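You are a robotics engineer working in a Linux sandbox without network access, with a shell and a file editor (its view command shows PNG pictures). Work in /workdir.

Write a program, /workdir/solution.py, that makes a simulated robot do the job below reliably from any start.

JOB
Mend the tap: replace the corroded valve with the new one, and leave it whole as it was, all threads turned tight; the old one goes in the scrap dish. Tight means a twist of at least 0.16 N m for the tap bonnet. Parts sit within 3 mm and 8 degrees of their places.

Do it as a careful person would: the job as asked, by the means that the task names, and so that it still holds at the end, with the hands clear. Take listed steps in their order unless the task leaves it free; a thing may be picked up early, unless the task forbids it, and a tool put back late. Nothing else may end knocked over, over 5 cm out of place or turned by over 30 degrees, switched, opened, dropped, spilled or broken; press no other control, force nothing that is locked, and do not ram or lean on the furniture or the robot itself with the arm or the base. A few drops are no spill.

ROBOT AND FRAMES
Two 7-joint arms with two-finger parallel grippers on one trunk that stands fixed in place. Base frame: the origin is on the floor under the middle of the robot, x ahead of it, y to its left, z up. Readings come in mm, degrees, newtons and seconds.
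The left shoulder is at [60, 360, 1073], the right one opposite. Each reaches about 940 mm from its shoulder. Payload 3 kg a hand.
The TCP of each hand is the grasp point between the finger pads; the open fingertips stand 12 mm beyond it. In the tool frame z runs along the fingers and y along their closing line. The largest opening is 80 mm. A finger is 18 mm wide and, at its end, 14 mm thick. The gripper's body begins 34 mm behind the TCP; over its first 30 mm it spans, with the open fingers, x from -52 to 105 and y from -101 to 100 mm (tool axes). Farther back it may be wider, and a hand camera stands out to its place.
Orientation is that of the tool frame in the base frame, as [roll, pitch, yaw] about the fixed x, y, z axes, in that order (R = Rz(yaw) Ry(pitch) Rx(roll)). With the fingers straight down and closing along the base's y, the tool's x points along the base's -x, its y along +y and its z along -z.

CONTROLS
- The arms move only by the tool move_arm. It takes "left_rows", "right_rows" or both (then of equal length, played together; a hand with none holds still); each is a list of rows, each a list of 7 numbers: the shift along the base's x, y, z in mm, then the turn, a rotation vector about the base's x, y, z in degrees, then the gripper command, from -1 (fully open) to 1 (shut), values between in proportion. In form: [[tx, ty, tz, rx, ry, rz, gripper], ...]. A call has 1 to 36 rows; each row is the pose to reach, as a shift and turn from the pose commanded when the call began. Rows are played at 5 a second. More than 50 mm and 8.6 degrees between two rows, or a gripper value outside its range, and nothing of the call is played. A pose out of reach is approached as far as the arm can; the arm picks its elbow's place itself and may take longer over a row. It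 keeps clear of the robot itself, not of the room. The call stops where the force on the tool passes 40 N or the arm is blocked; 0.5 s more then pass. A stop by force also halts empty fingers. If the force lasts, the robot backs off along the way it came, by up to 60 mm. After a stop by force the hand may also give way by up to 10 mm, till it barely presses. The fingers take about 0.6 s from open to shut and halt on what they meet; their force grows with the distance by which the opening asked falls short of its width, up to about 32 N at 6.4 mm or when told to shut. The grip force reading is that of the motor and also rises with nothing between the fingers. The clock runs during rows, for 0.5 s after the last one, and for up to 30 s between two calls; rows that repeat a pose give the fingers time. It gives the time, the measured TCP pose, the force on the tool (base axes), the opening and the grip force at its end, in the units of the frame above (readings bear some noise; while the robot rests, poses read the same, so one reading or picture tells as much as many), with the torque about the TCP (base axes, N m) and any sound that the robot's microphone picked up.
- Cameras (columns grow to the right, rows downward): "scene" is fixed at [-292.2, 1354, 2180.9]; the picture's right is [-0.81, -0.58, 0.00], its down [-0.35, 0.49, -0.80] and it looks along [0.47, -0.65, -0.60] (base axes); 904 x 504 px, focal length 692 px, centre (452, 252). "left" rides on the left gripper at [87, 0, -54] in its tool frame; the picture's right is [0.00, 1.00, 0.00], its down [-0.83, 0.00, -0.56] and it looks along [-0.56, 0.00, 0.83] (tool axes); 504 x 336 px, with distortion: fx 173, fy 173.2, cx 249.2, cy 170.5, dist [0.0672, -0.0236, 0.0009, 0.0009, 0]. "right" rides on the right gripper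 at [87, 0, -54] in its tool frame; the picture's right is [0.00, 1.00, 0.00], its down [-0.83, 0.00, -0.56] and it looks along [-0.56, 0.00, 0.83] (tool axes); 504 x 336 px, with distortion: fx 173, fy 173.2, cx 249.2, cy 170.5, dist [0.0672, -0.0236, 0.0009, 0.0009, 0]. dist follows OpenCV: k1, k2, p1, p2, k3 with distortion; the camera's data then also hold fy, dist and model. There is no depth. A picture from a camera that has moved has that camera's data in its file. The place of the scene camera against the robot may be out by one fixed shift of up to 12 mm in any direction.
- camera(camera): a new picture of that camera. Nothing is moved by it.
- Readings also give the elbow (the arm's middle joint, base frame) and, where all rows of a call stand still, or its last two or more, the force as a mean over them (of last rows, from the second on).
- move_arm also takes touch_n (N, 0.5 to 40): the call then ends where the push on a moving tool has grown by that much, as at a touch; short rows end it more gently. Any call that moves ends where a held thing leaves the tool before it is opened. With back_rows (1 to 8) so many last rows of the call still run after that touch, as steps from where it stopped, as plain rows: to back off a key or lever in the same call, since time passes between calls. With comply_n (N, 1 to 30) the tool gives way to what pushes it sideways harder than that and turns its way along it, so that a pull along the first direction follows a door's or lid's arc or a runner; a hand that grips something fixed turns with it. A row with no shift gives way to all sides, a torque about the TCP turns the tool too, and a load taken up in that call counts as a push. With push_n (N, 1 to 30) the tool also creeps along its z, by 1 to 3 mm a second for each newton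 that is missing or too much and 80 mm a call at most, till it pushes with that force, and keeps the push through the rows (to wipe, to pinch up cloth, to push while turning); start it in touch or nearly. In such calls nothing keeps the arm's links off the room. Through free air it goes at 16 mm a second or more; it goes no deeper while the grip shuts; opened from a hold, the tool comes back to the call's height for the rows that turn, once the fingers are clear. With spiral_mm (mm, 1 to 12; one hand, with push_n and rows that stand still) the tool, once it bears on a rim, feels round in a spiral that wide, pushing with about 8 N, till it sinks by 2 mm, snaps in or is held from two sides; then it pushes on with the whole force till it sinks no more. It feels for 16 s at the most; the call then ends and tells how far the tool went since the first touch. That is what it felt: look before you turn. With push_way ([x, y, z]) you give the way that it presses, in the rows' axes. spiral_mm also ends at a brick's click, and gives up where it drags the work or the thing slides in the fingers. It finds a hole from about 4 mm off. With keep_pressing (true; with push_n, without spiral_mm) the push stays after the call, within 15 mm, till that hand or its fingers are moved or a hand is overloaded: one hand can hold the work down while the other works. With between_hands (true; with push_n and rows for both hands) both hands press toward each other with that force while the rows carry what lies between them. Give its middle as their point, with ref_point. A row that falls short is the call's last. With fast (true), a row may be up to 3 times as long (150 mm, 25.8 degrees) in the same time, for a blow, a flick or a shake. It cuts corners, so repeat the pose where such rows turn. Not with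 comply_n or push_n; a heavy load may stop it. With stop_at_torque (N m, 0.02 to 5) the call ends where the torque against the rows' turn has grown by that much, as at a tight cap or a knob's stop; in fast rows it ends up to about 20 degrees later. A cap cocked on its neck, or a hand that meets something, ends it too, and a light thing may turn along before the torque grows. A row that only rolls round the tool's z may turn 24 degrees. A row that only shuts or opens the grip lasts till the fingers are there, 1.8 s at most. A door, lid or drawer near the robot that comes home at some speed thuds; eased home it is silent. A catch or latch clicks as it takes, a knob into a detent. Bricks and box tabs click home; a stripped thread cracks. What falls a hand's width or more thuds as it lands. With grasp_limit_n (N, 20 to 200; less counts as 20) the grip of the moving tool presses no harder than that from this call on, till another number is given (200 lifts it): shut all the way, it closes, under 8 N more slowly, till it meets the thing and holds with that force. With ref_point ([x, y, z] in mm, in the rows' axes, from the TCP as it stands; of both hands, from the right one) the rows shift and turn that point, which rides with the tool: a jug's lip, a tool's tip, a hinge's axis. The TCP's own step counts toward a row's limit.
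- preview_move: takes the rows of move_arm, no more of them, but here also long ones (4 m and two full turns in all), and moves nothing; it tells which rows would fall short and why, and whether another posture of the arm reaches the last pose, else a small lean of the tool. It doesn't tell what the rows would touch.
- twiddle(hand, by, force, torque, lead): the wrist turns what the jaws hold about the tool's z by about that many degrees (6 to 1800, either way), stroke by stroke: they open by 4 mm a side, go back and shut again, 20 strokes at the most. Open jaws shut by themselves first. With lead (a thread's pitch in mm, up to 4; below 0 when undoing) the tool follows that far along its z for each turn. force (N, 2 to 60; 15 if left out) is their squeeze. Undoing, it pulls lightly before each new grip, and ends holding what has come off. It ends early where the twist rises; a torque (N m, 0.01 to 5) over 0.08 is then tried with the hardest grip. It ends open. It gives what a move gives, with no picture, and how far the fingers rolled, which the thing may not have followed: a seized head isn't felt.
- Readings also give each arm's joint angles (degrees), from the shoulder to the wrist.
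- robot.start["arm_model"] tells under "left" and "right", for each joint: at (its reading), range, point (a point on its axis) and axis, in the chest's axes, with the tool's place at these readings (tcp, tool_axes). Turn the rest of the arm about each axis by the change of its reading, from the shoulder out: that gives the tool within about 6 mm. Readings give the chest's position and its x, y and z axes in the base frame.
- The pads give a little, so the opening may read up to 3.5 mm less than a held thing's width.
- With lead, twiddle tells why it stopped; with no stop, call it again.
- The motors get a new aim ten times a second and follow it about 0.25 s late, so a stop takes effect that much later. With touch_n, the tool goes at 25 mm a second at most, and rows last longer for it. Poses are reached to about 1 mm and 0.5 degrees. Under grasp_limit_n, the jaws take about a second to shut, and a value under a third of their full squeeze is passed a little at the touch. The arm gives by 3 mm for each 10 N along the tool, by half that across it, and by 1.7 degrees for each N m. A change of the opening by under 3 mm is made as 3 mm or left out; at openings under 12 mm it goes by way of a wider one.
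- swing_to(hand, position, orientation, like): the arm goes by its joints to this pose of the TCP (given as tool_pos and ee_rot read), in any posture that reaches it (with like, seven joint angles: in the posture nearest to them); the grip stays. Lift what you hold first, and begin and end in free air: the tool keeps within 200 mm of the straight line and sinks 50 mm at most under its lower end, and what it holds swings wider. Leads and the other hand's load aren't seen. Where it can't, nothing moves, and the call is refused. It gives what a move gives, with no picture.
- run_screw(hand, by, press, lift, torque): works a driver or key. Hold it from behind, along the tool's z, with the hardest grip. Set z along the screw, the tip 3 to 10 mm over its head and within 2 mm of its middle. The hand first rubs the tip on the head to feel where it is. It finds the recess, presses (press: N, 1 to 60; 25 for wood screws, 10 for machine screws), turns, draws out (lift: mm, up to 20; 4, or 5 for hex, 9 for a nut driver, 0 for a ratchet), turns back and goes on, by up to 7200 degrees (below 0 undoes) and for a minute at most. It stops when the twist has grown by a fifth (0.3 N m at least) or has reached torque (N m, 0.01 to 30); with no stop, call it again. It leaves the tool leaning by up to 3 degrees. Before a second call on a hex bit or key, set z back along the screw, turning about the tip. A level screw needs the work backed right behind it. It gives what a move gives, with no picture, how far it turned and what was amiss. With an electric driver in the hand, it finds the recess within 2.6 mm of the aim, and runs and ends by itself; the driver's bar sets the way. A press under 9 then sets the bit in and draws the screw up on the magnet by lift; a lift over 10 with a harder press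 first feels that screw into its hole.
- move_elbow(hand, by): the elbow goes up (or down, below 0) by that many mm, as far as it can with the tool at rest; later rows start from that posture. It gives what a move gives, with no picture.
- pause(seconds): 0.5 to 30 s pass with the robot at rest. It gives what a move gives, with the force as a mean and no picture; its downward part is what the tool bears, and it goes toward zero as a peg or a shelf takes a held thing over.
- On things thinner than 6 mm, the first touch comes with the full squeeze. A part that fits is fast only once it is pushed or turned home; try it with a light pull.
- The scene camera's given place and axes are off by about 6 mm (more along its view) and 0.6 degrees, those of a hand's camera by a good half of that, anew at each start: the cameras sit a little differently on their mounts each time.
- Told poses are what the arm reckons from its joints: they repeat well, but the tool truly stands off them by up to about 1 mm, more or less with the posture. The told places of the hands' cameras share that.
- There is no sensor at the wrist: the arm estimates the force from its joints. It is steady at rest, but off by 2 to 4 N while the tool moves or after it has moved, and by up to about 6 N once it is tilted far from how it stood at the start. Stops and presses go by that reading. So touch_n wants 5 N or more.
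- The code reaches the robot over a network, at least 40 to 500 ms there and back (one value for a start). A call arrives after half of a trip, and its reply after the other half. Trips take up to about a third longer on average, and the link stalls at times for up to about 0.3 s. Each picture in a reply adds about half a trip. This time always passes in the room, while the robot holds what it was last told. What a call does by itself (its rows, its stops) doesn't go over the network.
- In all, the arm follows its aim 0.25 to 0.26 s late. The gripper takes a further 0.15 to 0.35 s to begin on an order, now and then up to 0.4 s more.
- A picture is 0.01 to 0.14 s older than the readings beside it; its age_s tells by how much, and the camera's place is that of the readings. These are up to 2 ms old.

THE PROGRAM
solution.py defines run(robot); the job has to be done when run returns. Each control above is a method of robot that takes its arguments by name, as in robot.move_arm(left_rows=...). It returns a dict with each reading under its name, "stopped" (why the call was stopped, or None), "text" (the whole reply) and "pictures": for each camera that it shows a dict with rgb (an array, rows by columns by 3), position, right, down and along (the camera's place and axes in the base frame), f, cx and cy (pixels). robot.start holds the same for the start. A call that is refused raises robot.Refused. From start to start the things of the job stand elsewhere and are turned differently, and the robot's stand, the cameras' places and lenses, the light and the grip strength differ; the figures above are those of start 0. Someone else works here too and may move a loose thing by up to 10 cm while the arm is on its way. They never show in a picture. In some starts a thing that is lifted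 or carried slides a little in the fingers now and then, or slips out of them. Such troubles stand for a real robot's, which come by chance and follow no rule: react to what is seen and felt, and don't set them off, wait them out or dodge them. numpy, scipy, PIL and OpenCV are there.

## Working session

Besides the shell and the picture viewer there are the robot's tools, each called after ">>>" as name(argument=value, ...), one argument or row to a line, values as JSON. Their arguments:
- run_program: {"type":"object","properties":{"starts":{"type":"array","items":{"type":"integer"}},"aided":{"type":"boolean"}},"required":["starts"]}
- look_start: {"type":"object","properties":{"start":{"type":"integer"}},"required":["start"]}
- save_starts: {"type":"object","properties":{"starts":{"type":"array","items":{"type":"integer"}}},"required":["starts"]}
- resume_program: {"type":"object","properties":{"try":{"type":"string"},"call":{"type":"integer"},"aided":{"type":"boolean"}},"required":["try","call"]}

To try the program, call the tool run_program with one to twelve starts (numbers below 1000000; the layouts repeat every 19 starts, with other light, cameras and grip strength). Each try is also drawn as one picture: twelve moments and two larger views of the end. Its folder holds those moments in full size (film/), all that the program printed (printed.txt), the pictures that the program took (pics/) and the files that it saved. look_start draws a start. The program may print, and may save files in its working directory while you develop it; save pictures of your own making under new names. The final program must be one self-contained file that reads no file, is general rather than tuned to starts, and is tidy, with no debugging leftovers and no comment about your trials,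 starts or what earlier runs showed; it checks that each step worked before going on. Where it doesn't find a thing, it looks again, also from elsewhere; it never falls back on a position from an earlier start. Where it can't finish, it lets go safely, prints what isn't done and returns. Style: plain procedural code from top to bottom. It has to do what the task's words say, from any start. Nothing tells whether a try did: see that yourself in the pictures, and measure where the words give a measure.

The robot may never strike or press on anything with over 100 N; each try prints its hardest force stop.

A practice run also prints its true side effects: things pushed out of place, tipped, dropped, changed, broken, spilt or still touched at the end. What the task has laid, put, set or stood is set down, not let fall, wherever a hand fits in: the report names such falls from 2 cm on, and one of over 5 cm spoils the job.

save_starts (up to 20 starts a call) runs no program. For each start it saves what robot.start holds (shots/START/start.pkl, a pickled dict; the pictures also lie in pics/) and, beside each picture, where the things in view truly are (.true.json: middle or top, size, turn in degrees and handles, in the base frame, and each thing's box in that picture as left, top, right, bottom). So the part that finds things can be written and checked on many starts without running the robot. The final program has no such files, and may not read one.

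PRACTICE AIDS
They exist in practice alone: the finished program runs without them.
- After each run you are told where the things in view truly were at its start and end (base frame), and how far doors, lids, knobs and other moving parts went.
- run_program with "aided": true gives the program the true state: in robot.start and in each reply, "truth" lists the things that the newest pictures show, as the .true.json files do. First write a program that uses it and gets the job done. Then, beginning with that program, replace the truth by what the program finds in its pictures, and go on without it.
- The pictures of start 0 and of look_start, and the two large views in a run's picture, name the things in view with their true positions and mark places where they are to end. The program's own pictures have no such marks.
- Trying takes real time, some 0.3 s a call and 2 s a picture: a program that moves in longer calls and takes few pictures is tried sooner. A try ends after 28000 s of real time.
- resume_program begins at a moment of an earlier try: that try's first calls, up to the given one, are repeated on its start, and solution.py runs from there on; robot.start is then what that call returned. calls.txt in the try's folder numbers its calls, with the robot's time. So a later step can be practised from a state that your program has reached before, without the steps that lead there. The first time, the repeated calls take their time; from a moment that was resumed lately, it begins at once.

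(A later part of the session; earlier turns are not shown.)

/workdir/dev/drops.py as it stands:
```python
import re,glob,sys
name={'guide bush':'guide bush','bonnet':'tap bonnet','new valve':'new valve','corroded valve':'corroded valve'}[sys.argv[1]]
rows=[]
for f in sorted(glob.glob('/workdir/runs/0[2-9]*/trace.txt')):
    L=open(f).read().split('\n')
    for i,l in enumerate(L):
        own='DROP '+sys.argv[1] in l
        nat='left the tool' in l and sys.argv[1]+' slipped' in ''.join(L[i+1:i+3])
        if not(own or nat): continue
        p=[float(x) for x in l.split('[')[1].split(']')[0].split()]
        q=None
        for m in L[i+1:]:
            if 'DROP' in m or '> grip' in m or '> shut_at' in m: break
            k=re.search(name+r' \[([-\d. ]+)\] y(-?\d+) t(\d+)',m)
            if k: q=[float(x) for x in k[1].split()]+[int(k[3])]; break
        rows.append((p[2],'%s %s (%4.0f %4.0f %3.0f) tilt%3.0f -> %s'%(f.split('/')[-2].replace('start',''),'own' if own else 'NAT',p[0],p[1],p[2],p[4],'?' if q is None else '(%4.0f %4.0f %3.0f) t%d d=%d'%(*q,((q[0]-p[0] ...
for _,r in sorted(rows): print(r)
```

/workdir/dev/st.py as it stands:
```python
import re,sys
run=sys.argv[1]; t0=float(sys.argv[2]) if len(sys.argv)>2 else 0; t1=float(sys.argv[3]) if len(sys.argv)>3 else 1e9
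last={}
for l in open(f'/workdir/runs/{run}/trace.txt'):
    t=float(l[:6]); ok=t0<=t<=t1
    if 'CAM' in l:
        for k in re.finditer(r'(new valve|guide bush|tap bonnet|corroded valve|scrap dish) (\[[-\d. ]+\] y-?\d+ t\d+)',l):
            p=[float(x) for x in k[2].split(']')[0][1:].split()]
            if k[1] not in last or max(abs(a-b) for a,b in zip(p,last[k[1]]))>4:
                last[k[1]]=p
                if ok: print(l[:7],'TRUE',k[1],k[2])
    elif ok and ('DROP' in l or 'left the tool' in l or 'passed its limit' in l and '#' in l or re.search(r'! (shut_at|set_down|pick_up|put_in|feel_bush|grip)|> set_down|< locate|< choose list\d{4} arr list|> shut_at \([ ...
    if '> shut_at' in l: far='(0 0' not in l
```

```bash
cd /workdir; python dev/drops.py bonnet | awk '{z=$0; sub(/\).*/,"",z); n=split(z,a," "); if (a[n]+0>145) print}'; python dev/st.py 032_start17 150 230; awk '$1>=150 && $1<=158' runs/032_start14/trace.txt | cut -c1-110
```

```text
027_3 own (   0    0 146) tilt  0 -> ?
027_13 own (   0    0 148) tilt  0 -> ?
027_13 own (   0    0 149) tilt  0 -> ?
029_11 own (   0    0 150) tilt  0 -> ?
027_1 own (   0    0 150) tilt  0 -> ?
029_6 own (   0    0 154) tilt  0 -> ?
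029_9 own (   0    0 155) tilt  0 -> ?
032_14 own ( -57   58 159) tilt  0 -> (-906  519 -722) t113 d=966
024_1 own (  -0   16 171) tilt  0 -> ( -94  216  32) t0 d=221
025_0 own (  -0   36 171) tilt  0 -> (-151 -100  22) t81 d=202
025_0 own (  -2   15 171) tilt  0 -> ( -55  -56  17) t91 d=88
025_1 own ( -28  119 171) tilt  0 -> ( -67  278  32) t0 d=164
025_1 own ( -42  182 171) tilt  0 -> ( -78  326  32) t0 d=149
025_4 own ( -17   80 171) tilt  0 -> ( -51  234  32) t0 d=157
025_4 own ( -38  176 171) tilt  0 -> ( -39  181  32) t0 d=5
025_5 own (  -6   89 171) tilt  0 -> ( -71  225  17) t113 d=150
025_5 own ( -22  248 171) tilt  0 -> ( -25  281  31) t0 d=33
027_18 own ( -31  216 171) tilt  0 -> ( -27  178  32) t0 d=38
029_13 own (  -3   40 171) tilt  0 -> (  91  -84  32) t0 d=155
031_18 own ( -60   -0 174) tilt  0 -> (-175    7  18) t113 d=115
026_11 own ( -14  196 175) tilt  0 -> ( -18  218  32) t0 d=22
026_16 own ( -31  216 181) tilt  0 -> ( -32  227  32) t0 d=10
026_9 own ( -17  118 181) tilt  0 -> ( -20  140  32) t0 d=22
027_17 own ( -14  189 181) tilt  0 -> ( -17  210  31) t0 d=21
027_7 own (  -8   54 181) tilt  0 -> (  -9   63 100) t0 d=9
029_2 own (  -6   86 181) tilt  0 -> ( -66  371  17) t113 d=291
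029_7 own ( -22  152 181) tilt  0 -> (  -6  229  18) t113 d=79
031_11 own (   0    0 181) tilt  0 -> (-103   95  32) t180 d=139
031_13 own ( -18    0 181) tilt  0 -> (   9  839 -722) t113 d=839
032_0 own ( -11    0 181) tilt  0 -> (-115  -54  17) t113 d=116
032_1 own ( -10   -0 181) tilt  0 -> (-110  118  17) t113 d=154
032_17 own (   0    0 181) tilt  0 -> (-369  404 -723) t113 d=546
032_8 own ( -29    0 181) tilt  0 -> ( -64   -2  32) t0 d=35
029_6 own ( -32  222 181) tilt  0 -> (  29  158  18) t113 d=88
026_6 own ( -22  156 191) tilt  0 -> ( -20  131  32) t0 d=24
 161.5 > set_down [-45.0 315.0 57.0 -90.0 0.0]
 161.5 DROP bonnet [0.0 0.0 140.8 45.0 0.0]
 164.8 ! set_down Mishap('own drop of the bonnet')
 190.9 > set_down [-45.0 315.0 57.0 -90.0 0.0]
 193.8 DROP bonnet [0.0 0.0 180.8 55.0 0.0]
 195.3 ! set_down Mishap('own drop of the bonnet')
 215.7  TRUE guide bush [-0.3 0.1 79.3] y-91 t0
 215.7  TRUE tap bonnet [-368.7 403.7 -722.7] y165 t113
 215.7  TRUE corroded valve [-0.3 0.1 79.3] y-89 t0
 151.1     #90 [-60.8 0.3 181.7 45.0 0.0] e[-0.8 0.3 0.9] g12.0 F[-0.3 1.2 -0.2] T0.00  
 152.0     #91 [-60.3 0.1 174.4 45.0 0.0] e[-0.3 0.1 0.4] g12.0 F[-1.4 1.0 1.1] T-0.04  
 153.5     #92 [-58.0 57.5 159.6 20.8 0.0] e[-0.7 -0.2 0.6] g12.0 F[-0.5 0.8 2.7] T-0.12  
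 153.5     DROP bonnet [-57.3 57.7 159.0 20.3 0.0]
 155.0     #93 [-56.5 81.9 153.0 9.8 0.1] e[-0.4 0.1 0.3] g27.8 F[-2.4 1.0 1.0] T-0.04  heard: thud
 155.0    ! set_down Mishap('own drop of the bonnet')
 155.0   ! put_aside Mishap('own drop of the bonnet')
 155.0  ! clear_away Mishap('own drop of the bonnet')
 155.0  > draw_back 30
 156.3   #94 [-56.5 81.9 153.0 9.8 0.1] e[-0.4 0.1 0.3] g49.8 F[-2.2 0.9 1.0] T-0.05  heard: thud, thud
 157.8   #95 [-56.8 81.7 183.0 9.8 0.1] e[-0.7 -0.1 0.3] g49.8 F[0.4 -0.6 2.8] T-0.12  
 157.8  > clear_away bonnet
 157.8   > take_from_tap bonnet
 157.8    > over_seat bonnet
 157.8     > feel_top [0.0 0.0 0.0 0.0 0.0] 152 134 0
```

```bash
cd /workdir && ls && wc -l src/* && cat src/1_head.py src/2_see.py
```

```text
build.sh
dev
pics
runs
shots
solution.py
src
start0
  144 src/1_head.py
  324 src/2_see.py
  184 src/3_move.py
  483 src/4_job.py
 1135 total
"""Mend the tap: swap the corroded valve for the new one, and put the old one in the scrap dish.

Lengths are in mm and angles in degrees. Unless said otherwise, places are given in the tap's
frame: the origin is on the table under the bonnet, x points away from the table's front edge,
y along the pipe toward the wooden block, and z up. A pose of the hand is [x, y, z, yaw, tilt]:
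at yaw 0 the jaws close along y, and a tilt above 0 points the fingers forward.
"""
import contextlib
import itertools
from types import SimpleNamespace

import cv2
import numpy as np
from scipy import ndimage, optimize
from scipy.spatial.transform import Rotation


# ---------------------------------------------------------------- shapes

def drum(radius, low, high, top_radius=None):
    """Corners of an upright cylinder or cone."""
    angles = np.radians(np.arange(0, 360, 22.5))
    return np.array([[r * np.cos(a), r * np.sin(a), z]
                     for r, z in ((radius, low), (top_radius or radius, high)) for a in angles])


def box(*ranges):
    """All the points with these coordinates."""
    return np.array(list(itertools.product(*ranges)), float)


def valve(name, colour, washer, hold):
    return SimpleNamespace(
        name=name, pieces=[(colour, drum(8.5, 6, 10)), (colour, drum(4, 10, 44)), (washer, drum(8.3, 0, 6))],
        height=44, rests=(0, 97), hold=hold, width=8, yaw=0, waist=(33, 8), seat=58, caught=73, under=78)


# pieces: convex pieces with their colours. rests: the pitches at which the thing can lie.
# hold, width, yaw: the height of the TCP over its foot, the opening and the hand's yaw when it is put in.
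# waist: the same height and opening for taking it when it has fallen over.
# seat: the height of its foot on the tap. caught: the height below which the tap guides it.
# under: the height of the tap without it.
NEW_VALVE = valve('new valve', 'brass', 'brass', 36)
OLD_VALVE = valve('corroded valve', 'green', 'dark', 37)
BUSH = SimpleNamespace(
    name='guide bush', pieces=[('white', drum(12, 7, 19)), ('white', drum(8.7, 0, 7)),
                               ('black', drum(4.7, 0, 0)), ('black', drum(4.7, 19, 19))],
    height=19, rests=(0, 90), hold=21.5, width=24, yaw=0, waist=(13, 24), seat=71, caught=95, under=102)
BONNET = SimpleNamespace(
    name='bonnet', pieces=[('brass', drum(17.7, 0, 36)), ('brass', drum(9, 36, 52, 5)), ('black', drum(13, 0, 0)),
                           ('dark', drum(6, -25.5, 25.5)[:, [0, 2, 1]] + [0, 0, 58])],
    height=64, rests=(0, 90, 113), hold=57, width=12, yaw=-90, waist=(30, 35), seat=76, caught=87, under=102)
DISH = SimpleNamespace(
    name='scrap dish', pieces=[('grey', box((-54, 54), (-44, 44), (0, 22)))], height=22, rests=(0,))
THINGS = (DISH, BONNET, BUSH, NEW_VALVE, OLD_VALVE)

TAP = [('grey', box((-38, 38), (-96, 96), (0, 11))), ('brass', box((-12, 12), (-80, 102), (11, 66))),
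       ('brass', box((-25, 25), (45, 80), (11, 73))), ('brass', drum(18, 11, 78))]
BOLTS = np.vstack([box((-28, 28), (-88, 88), (11.3,)), box((-14, 14), (62,), (71.3,))])
BOLT_RADII = (5.3, 5.3, 5.3, 5.3, 4.2, 4.2)
PLATE_TOP = 8.5
DISH_FLOOR = 4
TIGHT_TOP = 134          # top of the bonnet's handle when it is screwed home
PITCH = 1.5              # of the bonnet's thread
TWIST = 0.45             # N m at which the bonnet counts as tight, well over the noise of the reading
TRIES = 10               # for each step
TABLE_RANGE = (660, 820)  # heights over the floor at which the table is looked for
TALLEST = 280            # nothing on the table is taller
LEAFLET_SLOPE = 2.4      # the leaflets lean back: they rise this much for each mm
LEAFLET_SETBACK = 75     # but their tops may stand no farther than this behind their feet

# The hand without its fingers, in the tool frame: body, side box, camera and wrist.
HAND = np.vstack([box((-22, -7, 7, 22), np.linspace(-102, 102, 18), (-34,)),
                  box((-32, 32), np.linspace(-102, 102, 9), (-70, -105)),
                  box((-54, -38), (-16, 0, 16), (-40, -88)),
                  box((40, 56, 72, 90), (-16, 0, 16), (-46,)), box((108,), (-16, 0, 16), (-70,)),
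                  drum(90, -110, -150), drum(60, -200, -260)])
FINGERTIPS = 12          # how far they stand beyond the TCP
FINGER_WIDTH = 18
SHOULDER = np.array([60, 360, 1073])

# Spots in the base frame from which the tap is looked for.
STANDS = ((650, 120), (430, 100), (450, 330), (650, 330), (500, -100))
# Spots and yaws from which the table is searched.
LOOKOUTS = ((-100, -100, 0), (-100, 100, 0), (40, 0, -90), (40, -60, 45), (-60, -280, -20), (-60, 260, 0), (-180, 0, 0))

# The map of the table has one cell a millimetre.
MAP_X, MAP_Y = np.arange(-380, 260), np.arange(-520, 560)
MAP_CORNER = np.array([MAP_X[0], MAP_Y[0]])

now = SimpleNamespace()


class Stuck(Exception):
    """The job cannot go on."""


class Mishap(Stuck):
    """A step went wrong in a way that another attempt may mend."""


def spin(yaw, pitch=0):
    return Rotation.from_euler('ZY', [yaw, pitch], degrees=True)


def heading(yaw):
    return np.array([np.cos(np.radians(yaw)), np.sin(np.radians(yaw))])


def to_base(points, frame=None):
    frame = now.frame if frame is None else frame
    return np.asarray(points, float) @ spin(frame[3]).as_matrix().T + frame[:3]


def from_base(points):
    return (np.asarray(points, float) - now.frame[:3]) @ spin(now.frame[3]).as_matrix()


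def placed(thing, place):
    """The pieces of a thing whose middle is at place = [x, y, z, yaw, pitch]."""
    turn = spin(place[3], place[4]).as_matrix()
    return [(colour, (corners - [0, 0, thing.height / 2]) @ turn.T + place[:3]) for colour, corners in thing.pieces]


def corners_of(thing, place):
    return np.vstack([corners for _, corners in placed(thing, place)])


def beyond_dish(points):
    """How far outside the middle of the dish's walls points are; below 0 they are inside."""
    return (abs((points - DISH.place[:3]) @ spin(DISH.place[3]).as_matrix())[..., :2] - [52, 42]).max(-1)


def in_dish(point, margin=-2):
    return DISH.place is not None and beyond_dish(point[:3]) < margin and point[2] < DISH.height + 13 + margin


def obstacles(but=()):
    """The pieces of the tap and of the loose things whose place is known."""
    pieces = TAP + [('brass', drum(27 if now.stack > 110 else 13, 78, now.stack))]
    for thing in THINGS:
        if thing.place is not None and thing not in but:
            pieces += placed(thing, thing.place)
    return pieces

# ---------------------------------------------------------------- pictures

def camera_of(picture, mount=None):
    """Place and axes of a hand camera in the base frame, corrected for how it sits on its mount."""
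    mount = now.mount if mount is None else mount
    axes = np.array([picture['right'], picture['down'], picture['along']], float)
    return (picture['position'] + mount[:3] @ axes,
            Rotation.from_rotvec(mount[3:], degrees=True).as_matrix().T @ axes)


def project(picture, points, mount=None):
    """Pixels of points in the base frame."""
    origin, axes = camera_of(picture, mount)
    local = (points - origin) @ axes.T
    depth = np.maximum(local[..., 2], 1e-3)
    x, y = local[..., 0] / depth, local[..., 1] / depth
    k1, k2, p1, p2, k3 = picture['dist']
    r2 = np.minimum(x * x + y * y, 3.2)
    scale = 1 + r2 * (k1 + r2 * (k2 + r2 * k3))
    x, y = (x * scale + 2 * p1 * x * y + p2 * (r2 + 2 * x * x),
            y * scale + 2 * p2 * x * y + p1 * (r2 + 2 * y * y))
    return np.stack([picture['f'] * x + picture['cx'], picture['fy'] * y + picture['cy']], -1)


def sample(image, pixels):
    pixels = np.clip(pixels, -10, 10000).astype(np.float32)
    return cv2.remap(image, pixels[..., 0], pixels[..., 1], cv2.INTER_LINEAR)


def unhidden(picture):
    """1 where the picture isn't taken up by the hand, else 0."""
    rows, columns = np.indices(picture['rgb'].shape[:2])
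    below, aside = rows - picture['cy'], abs(columns - picture['cx'])
    return ((below < 32) | (below < 115) & (aside < 52) & picture.get('open', True)).astype(np.float32)


def tap_guesses(picture):
    """The frames [x, y, z, yaw] that look most like the tap's plate in a picture."""
    blue = np.log(picture['rgb'][..., 2].astype(np.float32) + 25)
    red = np.log(picture['rgb'][..., 0].astype(np.float32) + 25)
    spots = cv2.GaussianBlur(blue, (0, 0), 1) - cv2.GaussianBlur(blue, (0, 0), 2.2)
    spots *= unhidden(picture)
    peaks = np.argwhere((spots == ndimage.maximum_filter(spots, 5)) & (spots > 0.02))
    peaks = peaks[np.argsort(-spots[tuple(peaks.T)])[:250], ::-1].astype(float)
    if len(peaks) < 2:
        return []
    matrix = np.array([[picture['f'], 0, picture['cx']], [0, picture['fy'], picture['cy']], [0, 0, 1]])
    origin, axes = camera_of(picture)
    flat = cv2.undistortPoints(peaks[:, None], matrix, np.array(picture['dist'], float))[:, 0]
    rays = np.c_[flat, np.ones(len(flat))] @ axes
    rays = rays[rays[:, 2] < -0.5]
    rays /= -rays[:, 2:]

    # Any two spots may be the bolts at the ends of a long side: their distance then gives the height.
    first, second = np.nonzero(~np.eye(len(rays), dtype=bool))
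    along = rays[second] - rays[first]
    depth = (BOLTS[1, 1] - BOLTS[0, 1]) / np.linalg.norm(along, axis=1)
    table = origin[2] - depth - BOLTS[0, 2]
    keep = (table > TABLE_RANGE[0]) & (table < TABLE_RANGE[1]) & (along[:, 1] > 0)
    if not keep.any():
        return []
    y = np.tile(along[keep] / np.linalg.norm(along[keep], axis=1)[:, None], (2, 1))
    x = np.cross(y, [0, 0, 1])
    corners = np.tile(origin + rays[first[keep]] * depth[keep, None], (2, 1))
    sides = np.repeat(BOLTS[[0, 2], 0], keep.sum())[:, None]
    middles = corners - sides * x - BOLTS[0, 1] * y - [0, 0, BOLTS[0, 2]]

    def at(image, points):
        points = (middles[:, None] + points[:, :1] * x[:, None] + points[:, 1:2] * y[:, None]
                  + points[:, 2:] * [0, 0, 1])
        return sample(image, project(picture, points))

    def stronger(image, points, others, by):
        return np.clip((at(image, points) - at(image, others)) / by, 0, 1)

    long, short = box((-1, 1), (-70, -50, -30, -10, 10, 30, 50, 70), (10,)), box((-15, 0, 15), (-1, 1), (10,))
    rim = np.vstack([long * [31, 1, 1], short * [1, 90, 1]])
    outside = np.vstack([long * [47, 1, 1], short * [1, 106, 1]])
    pipe = box((0,), (-55, -40, -25, 0, 25), (58,))
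    edge = stronger(red, outside, rim, 0.4).mean(1)
    bolts = np.minimum(stronger(blue, BOLTS[:4], BOLTS[:4] * [1, 0.86, 1], 0.3),
                       stronger(blue, BOLTS[:4], BOLTS[:4] * [0.55, 1, 1], 0.3)).mean(1)
    block = np.clip(at(ndimage.maximum_filter(spots, 3), BOLTS[4:]) / 0.08, 0, 1).mean(1)
    brass = np.clip((at(red - blue, pipe) - np.median(at(red - blue, outside), axis=1)[:, None]) / 0.3, 0, 1).mean(1)
    scores = 0.4 * edge + 0.3 * bolts + 0.15 * block + 0.15 * brass
    return [np.array([*middles[k], np.degrees(np.arctan2(x[k, 1], x[k, 0]))])
            for k in np.argsort(-scores)[:6] if scores[k] > 0.55]


def find_bolt(picture, number, reach):
    """The pixel of a bolt that lies within reach of where it should, or None."""
    radius, cell = BOLT_RADII[number], 0.5
    inner = np.arange(-radius - 3, radius + 3 + cell / 2, cell)
    outer = inner[0] - reach + cell * np.arange(len(inner) + round(2 * reach / cell))
    pixels = project(picture, to_base(BOLTS[number] + box(outer, outer, (0,)))).reshape(len(outer), -1, 2)
    if sample(unhidden(picture), pixels).min() < 1:
        return None
    distance = np.hypot(*np.meshgrid(inner, inner))
    disc = np.clip((radius - distance) / 2 + 0.5, 0, 1).astype(np.float32)
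    match = cv2.matchTemplate(sample(picture['rgb'][..., 2].astype(np.float32), pixels), disc,
                              cv2.TM_CCOEFF_NORMED, mask=(distance <= radius + 3).astype(np.float32))
    match = np.nan_to_num(match, posinf=0, neginf=0)
    i, j = np.unravel_index(match.argmax(), match.shape)
    if min(i, j) == 0 or max(i, j) == len(match) - 1 or match[i, j] < 0.8:
        return None
    peak = [k + (c - a) / 2 / max(2 * b - a - c, 1e-6)
            for k, (a, b, c) in ((i, match[i - 1:i + 2, j]), (j, match[i, j - 1:j + 2]))]
    return project(picture, to_base(BOLTS[number] + [peak[0] * cell - reach, peak[1] * cell - reach, 0]))


def calibrate(pictures, felt=False):
    """Fit the tap's frame and the camera's mount to the bolts; tell how many bolts fit.

    With felt, the height of the frame is known by touch and stays."""
    for reach in (10, 5, 3):
        found = [(picture, number, find_bolt(picture, number, reach))
                 for picture in pictures for number in range(len(BOLTS))]
        found = [bolt for bolt in found if bolt[2] is not None]
        if len(found) < 3:
            return 0
        start = np.r_[now.frame, np.zeros(6)]
        weights = [0, 0, 10 if felt else 0, 0] + [0.08] * 3 + [0.7] * 3

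        def errors(guess):
            points = to_base(BOLTS, guess[:4])
            return np.concatenate([project(picture, points[number], guess[4:]) - pixel
                                   for picture, number, pixel in found] + [weights * (guess - start)])

        fit = optimize.least_squares(errors, np.r_[now.frame, now.mount], loss='soft_l1', f_scale=0.5)
        now.frame, now.mount = fit.x[:4], fit.x[4:]
    return int((np.linalg.norm(fit.fun[:-10].reshape(-1, 2), axis=1) < 1.5).sum())


def spot_tap(picture):
    """Set the frame to the tap, if the picture shows it with at least four of its bolts."""
    best = 3, now.frame
    for frame in tap_guesses(picture):
        now.frame, now.mount = frame, np.zeros(6)
        count = calibrate([picture])
        if count > best[0]:
            best = count, now.frame
    now.frame, now.mount = best[1], np.zeros(6)
    return best[0] > 3


def top_view(picture):
    """A picture as it falls on the table's map: where it shows wood or paper, and how much of each colour."""
    logs = np.log(cv2.GaussianBlur(picture['rgb'].astype(np.float32), (0, 0), 0.7) + 6)
    x, y, z = np.broadcast_arrays(MAP_X[:, None], MAP_Y, 0)
    pixels = project(picture, to_base(np.stack([x, y, z], -1)))
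    seen = sample(unhidden(picture), pixels) > 0.99
    tones = sample(logs @ np.float32([[1, 1, 1], [0, -1, 0], [0, 0, -1]]), pixels)

    # Colours are judged against the lit wood in front of the tap and the grey of its plate.
    if now.wood is None:
        bare = tones[seen & (abs(x + 100) < 50) & (abs(y - 50) < 300)]
        now.wood = np.median(bare[bare[:, 0] >= np.median(bare[:, 0])], axis=0)
        now.neutral = min(np.median(tones[(abs(x + 29) < 5) & (abs(y + 15) < 55), 2]) - now.wood[2], -0.15)
    light, red, warm = np.moveaxis(tones - now.wood, -1, 0)
    paper = warm < 0.8 * now.neutral

    # Glare makes the wood paler and shade makes it warmer, so things are also set against the wood near them.
    warm = warm + 0.3 * np.maximum(light, -1.2)
    wood = seen & (abs(warm) < 0.2) & (red + 0.1 * light < 0.13) & (light > -1.2) & ~paper
    weight = wood.astype(np.float32)
    warm, light = (image - cv2.blur(image * weight, (61, 61)) / (cv2.blur(weight, (61, 61)) + 0.02)
                   for image in (warm, light))
    grey = np.clip((0.3 * np.maximum(light - 0.4, 0) - warm - 0.07) / 0.1, 0, 1)
    black = np.clip((-0.7 * light - warm - 0.7) / 0.4, 0, 1)
    view = SimpleNamespace(
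        eye=from_base(camera_of(picture)[0]), seen=seen, wood=wood, paper=paper,
        brass=np.clip((warm - 0.1) / 0.2, 0, 1), green=np.clip((-red - 0.3) / 0.2, 0, 1), grey=grey,
        black=black, dark=np.maximum(grey, black))

    # The plate is glossy and its bolts are bright, so it takes more to count as white there.
    gloss = np.zeros(seen.shape, np.uint8)
    paint(gloss, MAP_CORNER, cast(view, TAP[0][1]))
    for bolt in BOLTS:
        paint(gloss, MAP_CORNER, cast(view, bolt + drum(6, 0, 0)), 3)
    view.white = grey * np.clip((light + 0.5 - 0.45 * gloss) / 0.4, 0, 1)
    return view


def cast(view, points):
    """Where points appear on the table, seen from the camera."""
    return view.eye[:2] + (points[:, :2] - view.eye[:2]) * view.eye[2] / np.maximum(view.eye[2] - points[:, 2:], 10)


def paint(mask, corner, outline, value=1):
    hull = cv2.convexHull(np.round((outline - corner)[:, ::-1] * 16).astype(np.int32))
    cv2.fillConvexPoly(mask, hull, value, shift=4)


def in_sight(view, thing=None):
    """The cells of the map that a view shows, without the floor and what known things cover.

    A thing that is looked for still shows in front of those of another colour."""
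    colour = thing and thing.pieces[0][0]
    alike, other = np.zeros((2, *view.seen.shape), np.uint8)
    for tone, corners in obstacles([thing]):
        if tone != 'grey' or colour in (tone, None):
            paint(alike if colour in (tone, None) else other, MAP_CORNER, cast(view, corners))
    if thing:
        other[getattr(view, colour) > 0.5] = 0
    if thing is BUSH:
        labels, _ = ndimage.label((view.white > 0.5) | (MAP_X[:, None] >= now.wall))
        alike[labels == labels[-1, 0]] = 1
        if DISH.place is not None:
            paint(alike, MAP_CORNER, cast(view, corners_of(DISH, DISH.place)))
    return view.seen & ~now.floor & (cv2.dilate(alike, np.ones((9, 9), np.uint8)) == 0) & (other == 0)


def likeness(thing, place, view, sight):
    """How well a thing at this place accounts for the colours in and round its outline, 0 to 1."""
    pieces = sorted(placed(thing, place), key=lambda piece: -np.linalg.norm(piece[1].mean(0) - view.eye))
    outlines = [cast(view, corners) for _, corners in pieces]
    rim = 12 if thing is DISH else 6
    low = np.floor(np.vstack(outlines).min(0)).astype(int) - rim - MAP_CORNER
    high = np.ceil(np.vstack(outlines).max(0)).astype(int) + rim + 1 - MAP_CORNER
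    if (low < 0).any() or (high > sight.shape).any():
        return 0
    window = np.s_[low[0]:high[0], low[1]:high[1]]
    labels = np.zeros(high - low, np.uint8)
    for number, outline in enumerate(outlines):
        paint(labels, MAP_CORNER + low, outline, number + 1)
    inside = (labels > 0) & sight[window]
    around = (cv2.dilate(labels, np.ones((2 * rim + 1,) * 2, np.uint8)) > 0) & (labels == 0) & sight[window]
    hits = sum(getattr(view, colour)[window][inside & (labels == number + 1)].sum()
               for number, (colour, _) in enumerate(pieces))
    hidden = (labels > 0).sum() - inside.sum()
    return hits / (inside.sum() + 0.7 * hidden + getattr(view, thing.pieces[0][0])[window][around].sum())


def climb(score, place, steps):
    """The best score near a place, and where; what has a step of 0 stays."""
    moves = np.diag(steps)[np.flatnonzero(steps)]
    fit = optimize.minimize(lambda x: -score(place + x @ moves), np.zeros(len(moves)), method='Nelder-Mead',
                            options=dict(initial_simplex=np.eye(len(moves) + 1, len(moves), -1), xatol=0.08, fatol=0.01))
    return -fit.fun, place + fit.x @ moves


def guesses(thing, eye, spot, heights, pitches):
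    """Places at which the first piece of a thing would appear at this spot of the map."""
    offset = thing.height / 2 - thing.pieces[0][1][:, 2].mean()
    for z, pitch in itertools.product(heights, pitches):
        for yaw in range(0, 360, 30) if pitch else range(0, 180, 20) if thing in (BONNET, DISH) else (0,):
            axis = spin(yaw, pitch).apply([0, 0, offset])
            yield np.array([*spot + (eye[:2] - spot) * (z - axis[2]) / eye[2] + axis[:2], z, yaw, pitch])


def propped(place):
    """Whether the tap or the dish could hold a thing up at this place."""
    on_tap = (abs(place[:2]) < [55, 115]).all()
    return place[2] > 12 and (on_tap or in_dish(place, 20) and abs(place[4]) < 110)


def find(thing, views, fallen=False):
    """How well the views agree on a place for a thing, and that place. One that has fallen may lean on another."""
    sights = [in_sight(view, thing) for view in views]

    def score(place):
        return np.prod([likeness(thing, place, *pair) for pair in zip(views, sights)]) ** (1 / len(views))

    colour, corners = thing.pieces[0]
    size, eye = int(np.ptp(corners[:, 1])), views[0].eye
    shown = (getattr(views[0], colour) * sights[0]).astype(np.float32)
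    blobs = cv2.blur(shown, (size, size)) - cv2.blur(shown, (size * 2 + 15, size * 2 + 15))
    blobs[~now.table] = 0
    fits = []
    for _ in range(4):
        cell = np.array(np.unravel_index(blobs.argmax(), blobs.shape))
        if blobs[tuple(cell)] < 0.12:
            break
        cv2.circle(blobs, (int(cell[1]), int(cell[0])), size + 15, 0, -1)
        spot = cell + MAP_CORNER
        grounds = [DISH_FLOOR if in_dish(np.r_[spot, 0]) and thing is not DISH else 0]
        grounds += [PLATE_TOP] * (fallen and bool((abs(spot) < [65, 125]).all()))
        for ground, pitch in itertools.product(grounds, thing.rests):
            height = ground - corners_of(thing, [0, 0, 0, 0, pitch])[:, 2].min()
            starts = list(guesses(thing, eye, spot, [height], [pitch]))
            best = np.argmax([score(start) for start in starts])
            for start in starts[best % 3::3]:
                fits.append(climb(score, start, [4, 4, 0, 12 * (len(starts) > 1), 0]))
        if fallen:
            starts = guesses(thing, eye, spot, range(15, 111, 15), (0, 50, 90, 130))
            for start in sorted(filter(propped, starts), key=score)[-3:]:
                quality, place = climb(score, start, [4, 4, 6, 15, 15])
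                if propped(place):
                    fits.append((0.93 * quality, np.r_[place[:3], place[3] + 180 * (place[4] < 0), abs(place[4])]))
    fits = [fit for fit in fits if fit[0] and inland(fit[1][:2])]
    return max(fits, key=lambda fit: fit[0] - np.linalg.norm(fit[1][:2] - eye[:2]) / 1500, default=(0, None))


def map_table(views):
    """Note the table top, the floor beside it, and the foot of the leaflets that stand at its back."""
    def opened(mask, size):
        return cv2.morphologyEx(mask.astype(np.uint8), cv2.MORPH_OPEN, np.ones(size, np.uint8)) > 0

    sights = [in_sight(view) for view in views]
    wood = opened(np.any([view.wood & sight for view, sight in zip(views, sights)], 0), (9, 9))
    paper = opened(np.any([view.paper & sight for view, sight in zip(views, sights)], 0) & ~wood, (7, 7))
    paper[MAP_X < 40] = False

    # The dish is as pale as a leaflet, but narrower.
    labels, _ = ndimage.label(paper)
    widths = np.array([0] + [columns.stop - columns.start for _, columns in ndimage.find_objects(labels)])
    paper = widths[labels] > 170
    paper[-1] = True
    now.wall = ndimage.grey_opening(ndimage.minimum_filter1d(MAP_X[paper.argmax(0)], 41), 201)
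    ahead = MAP_X[:, None] < now.wall
    labels, _ = ndimage.label(wood & ahead)
    table = np.zeros(wood.shape, np.uint8)
    paint(table, 0, np.argwhere(labels == 1 + np.bincount(labels.ravel())[1:].argmax()))
    now.inland = ndimage.distance_transform_edt(np.pad(table, 1))[1:-1, 1:-1]
    now.table = (now.inland > 4) & ahead
    now.floor = ~now.table & (MAP_X[:, None] < now.wall - 10)


def inland(spots):
    """How far spots are from the table's edge; 0 if they aren't on its free part."""
    cells = tuple((spots - MAP_CORNER).astype(int).T)
    return now.inland[cells] * now.table[cells]
```

```bash
cd /workdir && cat src/3_move.py
```

```text
# ---------------------------------------------------------------- moving

def pose_to_base(pose):
    return np.r_[to_base(pose[:3]), pose[3] + now.frame[3], pose[4]]


def pose_from_base(pose):
    return np.r_[from_base(pose[:3]), pose[3] - now.frame[3], pose[4]]


def attitude(pose):
    return spin(pose[3], 180 - pose[4])


def raised(pose, by):
    return np.add(pose, [0, 0, by, 0, 0])


def reading(name):
    return now.reply[f'{now.hand}_{name}']


def here():
    """The pose that the hand was last told to take."""
    return pose_from_base(now.aim)


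def measured():
    """The pose that the hand reads."""
    _, y, z = Rotation.from_euler('xyz', reading('ee_rot'), degrees=True).as_matrix().T
    yaw = np.degrees(np.arctan2(-y[0], y[1]))
    tilt = np.degrees(np.arctan2(z[0] * y[1] - z[1] * y[0], -z[2]))
    return pose_from_base([*reading('tool_pos'), now.aim[3] + (yaw - now.aim[3] + 180) % 360 - 180, tilt])


def start_from_reading():
    now.aim = pose_to_base(measured())
    now.turn = Rotation.from_euler('xyz', reading('ee_rot'), degrees=True)


def rows_to(poses):
    rows = [[*pose[:3] - now.aim[:3], *(attitude(pose) * now.turn.inv()).as_rotvec(degrees=True), 1 - now.gap / 40]
            for pose in map(pose_to_base, poses)]
    return {now.hand + '_rows': np.array(rows).tolist()}


def play(poses, **stops):
    """Run along a straight leg in one call; tell whether a touch or a twist ended it."""
    start, end = here(), poses[-1]
    now.reply = now.robot.move_arm(**rows_to(poses), **stops)
    stopped = now.reply['stopped']
    if stopped and (end != start).any():
        way = end - start
        end = start + way * np.clip((measured() - start) @ way / (way @ way), 0, 1)
    now.aim = pose_to_base(end)
    now.turn = attitude(now.aim)
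    astray = np.linalg.norm((measured() - end)[:3]) > 8
    if astray or 'the measured one' in (stopped or ''):
        start_from_reading()
    if now.held and (reading('finger_gap') < 3 or 'left the tool' in (stopped or '')):
        thing, now.held = now.held, None
        thing.fell_at = here()[:2]
        raise Mishap(f'the {thing.name} slipped out of the fingers')
    if astray or stopped and not stops:
        raise Mishap(f'the hand did not get to its aim ({stopped or "out of reach"})')
    return bool(stopped)


def move(pose, step=None, turn=None, settle=0, **stops):
    """Go straight to a pose by so many mm and degrees a row; tell whether a touch or a twist ended it."""
    start, pose = here(), np.array(pose, float)
    way = pose - start
    roll = abs(np.r_[way[:3], start[4], pose[4]]).max() < 0.01
    step, turn = step or (25 if now.held else 40), turn or (19 if roll else 8)
    count = int(np.ceil(max(np.linalg.norm(way[:3]) / step, np.hypot(*way[3:]) / turn) - 0.001))
    poses = [start + way * (k + 1) / count for k in range(count)] + [pose] * settle
    size = min(36, int(175 / turn)) if np.hypot(*way[3:]) > 175 else 36
    return any(play(poses[k:k + size], **stops) for k in range(0, len(poses), size))


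def lower(height, step=2.5):
    """Go straight down to a height, feeling for a touch; tell whether there was one."""
    return move(raised(here(), height - here()[2]), step, touch_n=6) or measured()[2] > height + 2.5


def jaws(gap):
    """Ask for an opening, and tell the one that the jaws come to."""
    if gap != now.gap:
        now.gap, now.held = gap, None
        play([here()])
    return reading('finger_gap')


def hold(thing, place, swing=0):
    """Note that the jaws hold a thing at this place, and by how much the hand should tilt to set it down."""
    now.load = (corners_of(thing, place) - here()[:3]) @ attitude(here()).as_matrix()
    now.foot = spin(*place[3:]).apply([0, 0, -1]) @ attitude(here()).as_matrix()
    now.held, now.level, thing.place = thing, here()[4] + swing, None


def picture():
    return dict(now.robot.camera(camera=now.hand)['pictures'][now.hand], open=now.gap == 80)


# ---------------------------------------------------------------- planning

def attitudes(poses):
    return Rotation.from_euler('ZY', np.c_[poses[:, 3], 180 - poses[:, 4]], degrees=True).as_matrix()


def in_reach(poses):
    """For each pose, whether the left arm can take it, and rise from it."""
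    x, y, z = (to_base(poses[:, :3] - 207 * attitudes(poses)[..., 2]) - SHOULDER).T
    twist = poses[:, 3] + now.frame[3] - np.degrees(np.arctan2(y, x))
    spans = np.hypot(np.hypot(x, y) - 88, [z, np.maximum(z, now.frame[2] + 400 - SHOULDER[2])])
    return (spans.min(0) > 265) & (spans.max(0) < 712) & (twist > -180) & (twist < 95)


def tilt_range(height):
    """How far the hand can tilt either way with the TCP this high over the table."""
    return -35 - 0.75 * height, 24 + 0.55 * height


def room(poses, gaps, but=()):
    """For each pose, how far the hand and its load keep from things, coming from above; below 0 they may touch."""
    fingers = box((-9, 0, 9), (-14, -0.1, 0.1, 14), (FINGERTIPS, -4, -20))
    points = np.tile(np.vstack([fingers, HAND] + ([now.load] if now.held else [])), (len(poses), 1, 1))
    points[:, :len(fingers), 1] += np.sign(fingers[:, 1]) * np.reshape(gaps, (-1, 1)) / 2
    points = points @ attitudes(poses).transpose(0, 2, 1) + poses[:, None, :3]
    x, y, z = np.moveaxis(points, -1, 0)
    setback = np.minimum(z / LEAFLET_SLOPE, LEAFLET_SETBACK)
    leaflets = np.maximum(np.interp(y, MAP_Y, now.wall) + setback - x, z - TALLEST).min(1)
    over_table = z[:, len(fingers):len(fingers) + len(HAND)].min(1)
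    solid = np.where(over_table < 0, over_table, np.inf)
    for _, corners in obstacles([DISH, *but]):
        low, high = corners.min(0), corners.max(0)
        beside = abs(points - (low + high) / 2) - np.maximum((high - low) / 2, 8)
        solid = np.minimum(solid, np.maximum(beside[..., :2].max(-1), z - high[2]).min(1))

    # What is lower than the dish's rim has to be all inside its walls or all outside.
    if DISH.place is not None:
        beyond = beyond_dish(points)
        sides = [np.maximum(side - 2, z - DISH.height).min(1) for side in (beyond, -beyond)]
        solid = np.minimum(solid, np.maximum(*sides))
    return np.min([leaflets, solid, 5 * solid - 12], axis=0)


def choose(plans, costs, gaps, but=()):
    """Of plans, each a row of poses, the number of the one in reach with the most room for its cost; and that room."""
    plans = np.array(plans, float)
    rooms = np.full(len(plans), -np.inf)
    near = np.all([in_reach(poses) for poses in plans.transpose(1, 0, 2)], axis=0)
    if near.any():
        gaps = np.broadcast_to(gaps, len(plans))[near]
        rooms[near] = np.min([room(poses, gaps, but) for poses in plans[near].transpose(1, 0, 2)], axis=0)
    for k in np.argsort(costs - np.minimum(rooms, 15))[:min(near.sum(), 20)]:
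        way = [*np.linspace(here(), raised(plans[k, 0], 60), 6)[1:], *plans[k]]
        way = list(itertools.takewhile(lambda pose: abs(pose[3] - here()[3]) < 165, way))
        if 'fall short' not in now.robot.preview_move(**rows_to(way))['text']:
            return k, rooms[k]
    return None, -np.inf


def travel(pose, settle=0):
    """Go to a pose: straight up, across as low as there is room for, and straight down. Only a load goes on a slope."""
    ends = np.array([here(), pose], float)
    if abs(np.delete(ends[1] - ends[0], 2)).max() > 3:
        lowest = np.linalg.norm(now.load, axis=1).max() + 15 if now.held else ends[:, 2].max()
        ends[:, 2] = np.maximum(ends[:, 2], lowest)
        while ends[:, 2].min() < TALLEST + 80 and room(np.linspace(*ends, 25), reading('finger_gap')).min() < 12:
            ends[:, 2] = np.maximum(ends[:, 2], ends[:, 2].min() + 10)
        move(ends[0])
        move(ends[1])
    move(pose, settle=settle)


def carry(pose):
    """Take the held thing to a pose; to or from the tap by way of its front, where it is soon over bare table."""
    for end, other in ((here(), pose), (pose, here())):
        if np.linalg.norm(end[:2]) < 10 and other[0] < 25:
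            travel([-60, 0, now.held.under + now.held.hold + 15, *end[3:]])
    travel(pose)
```

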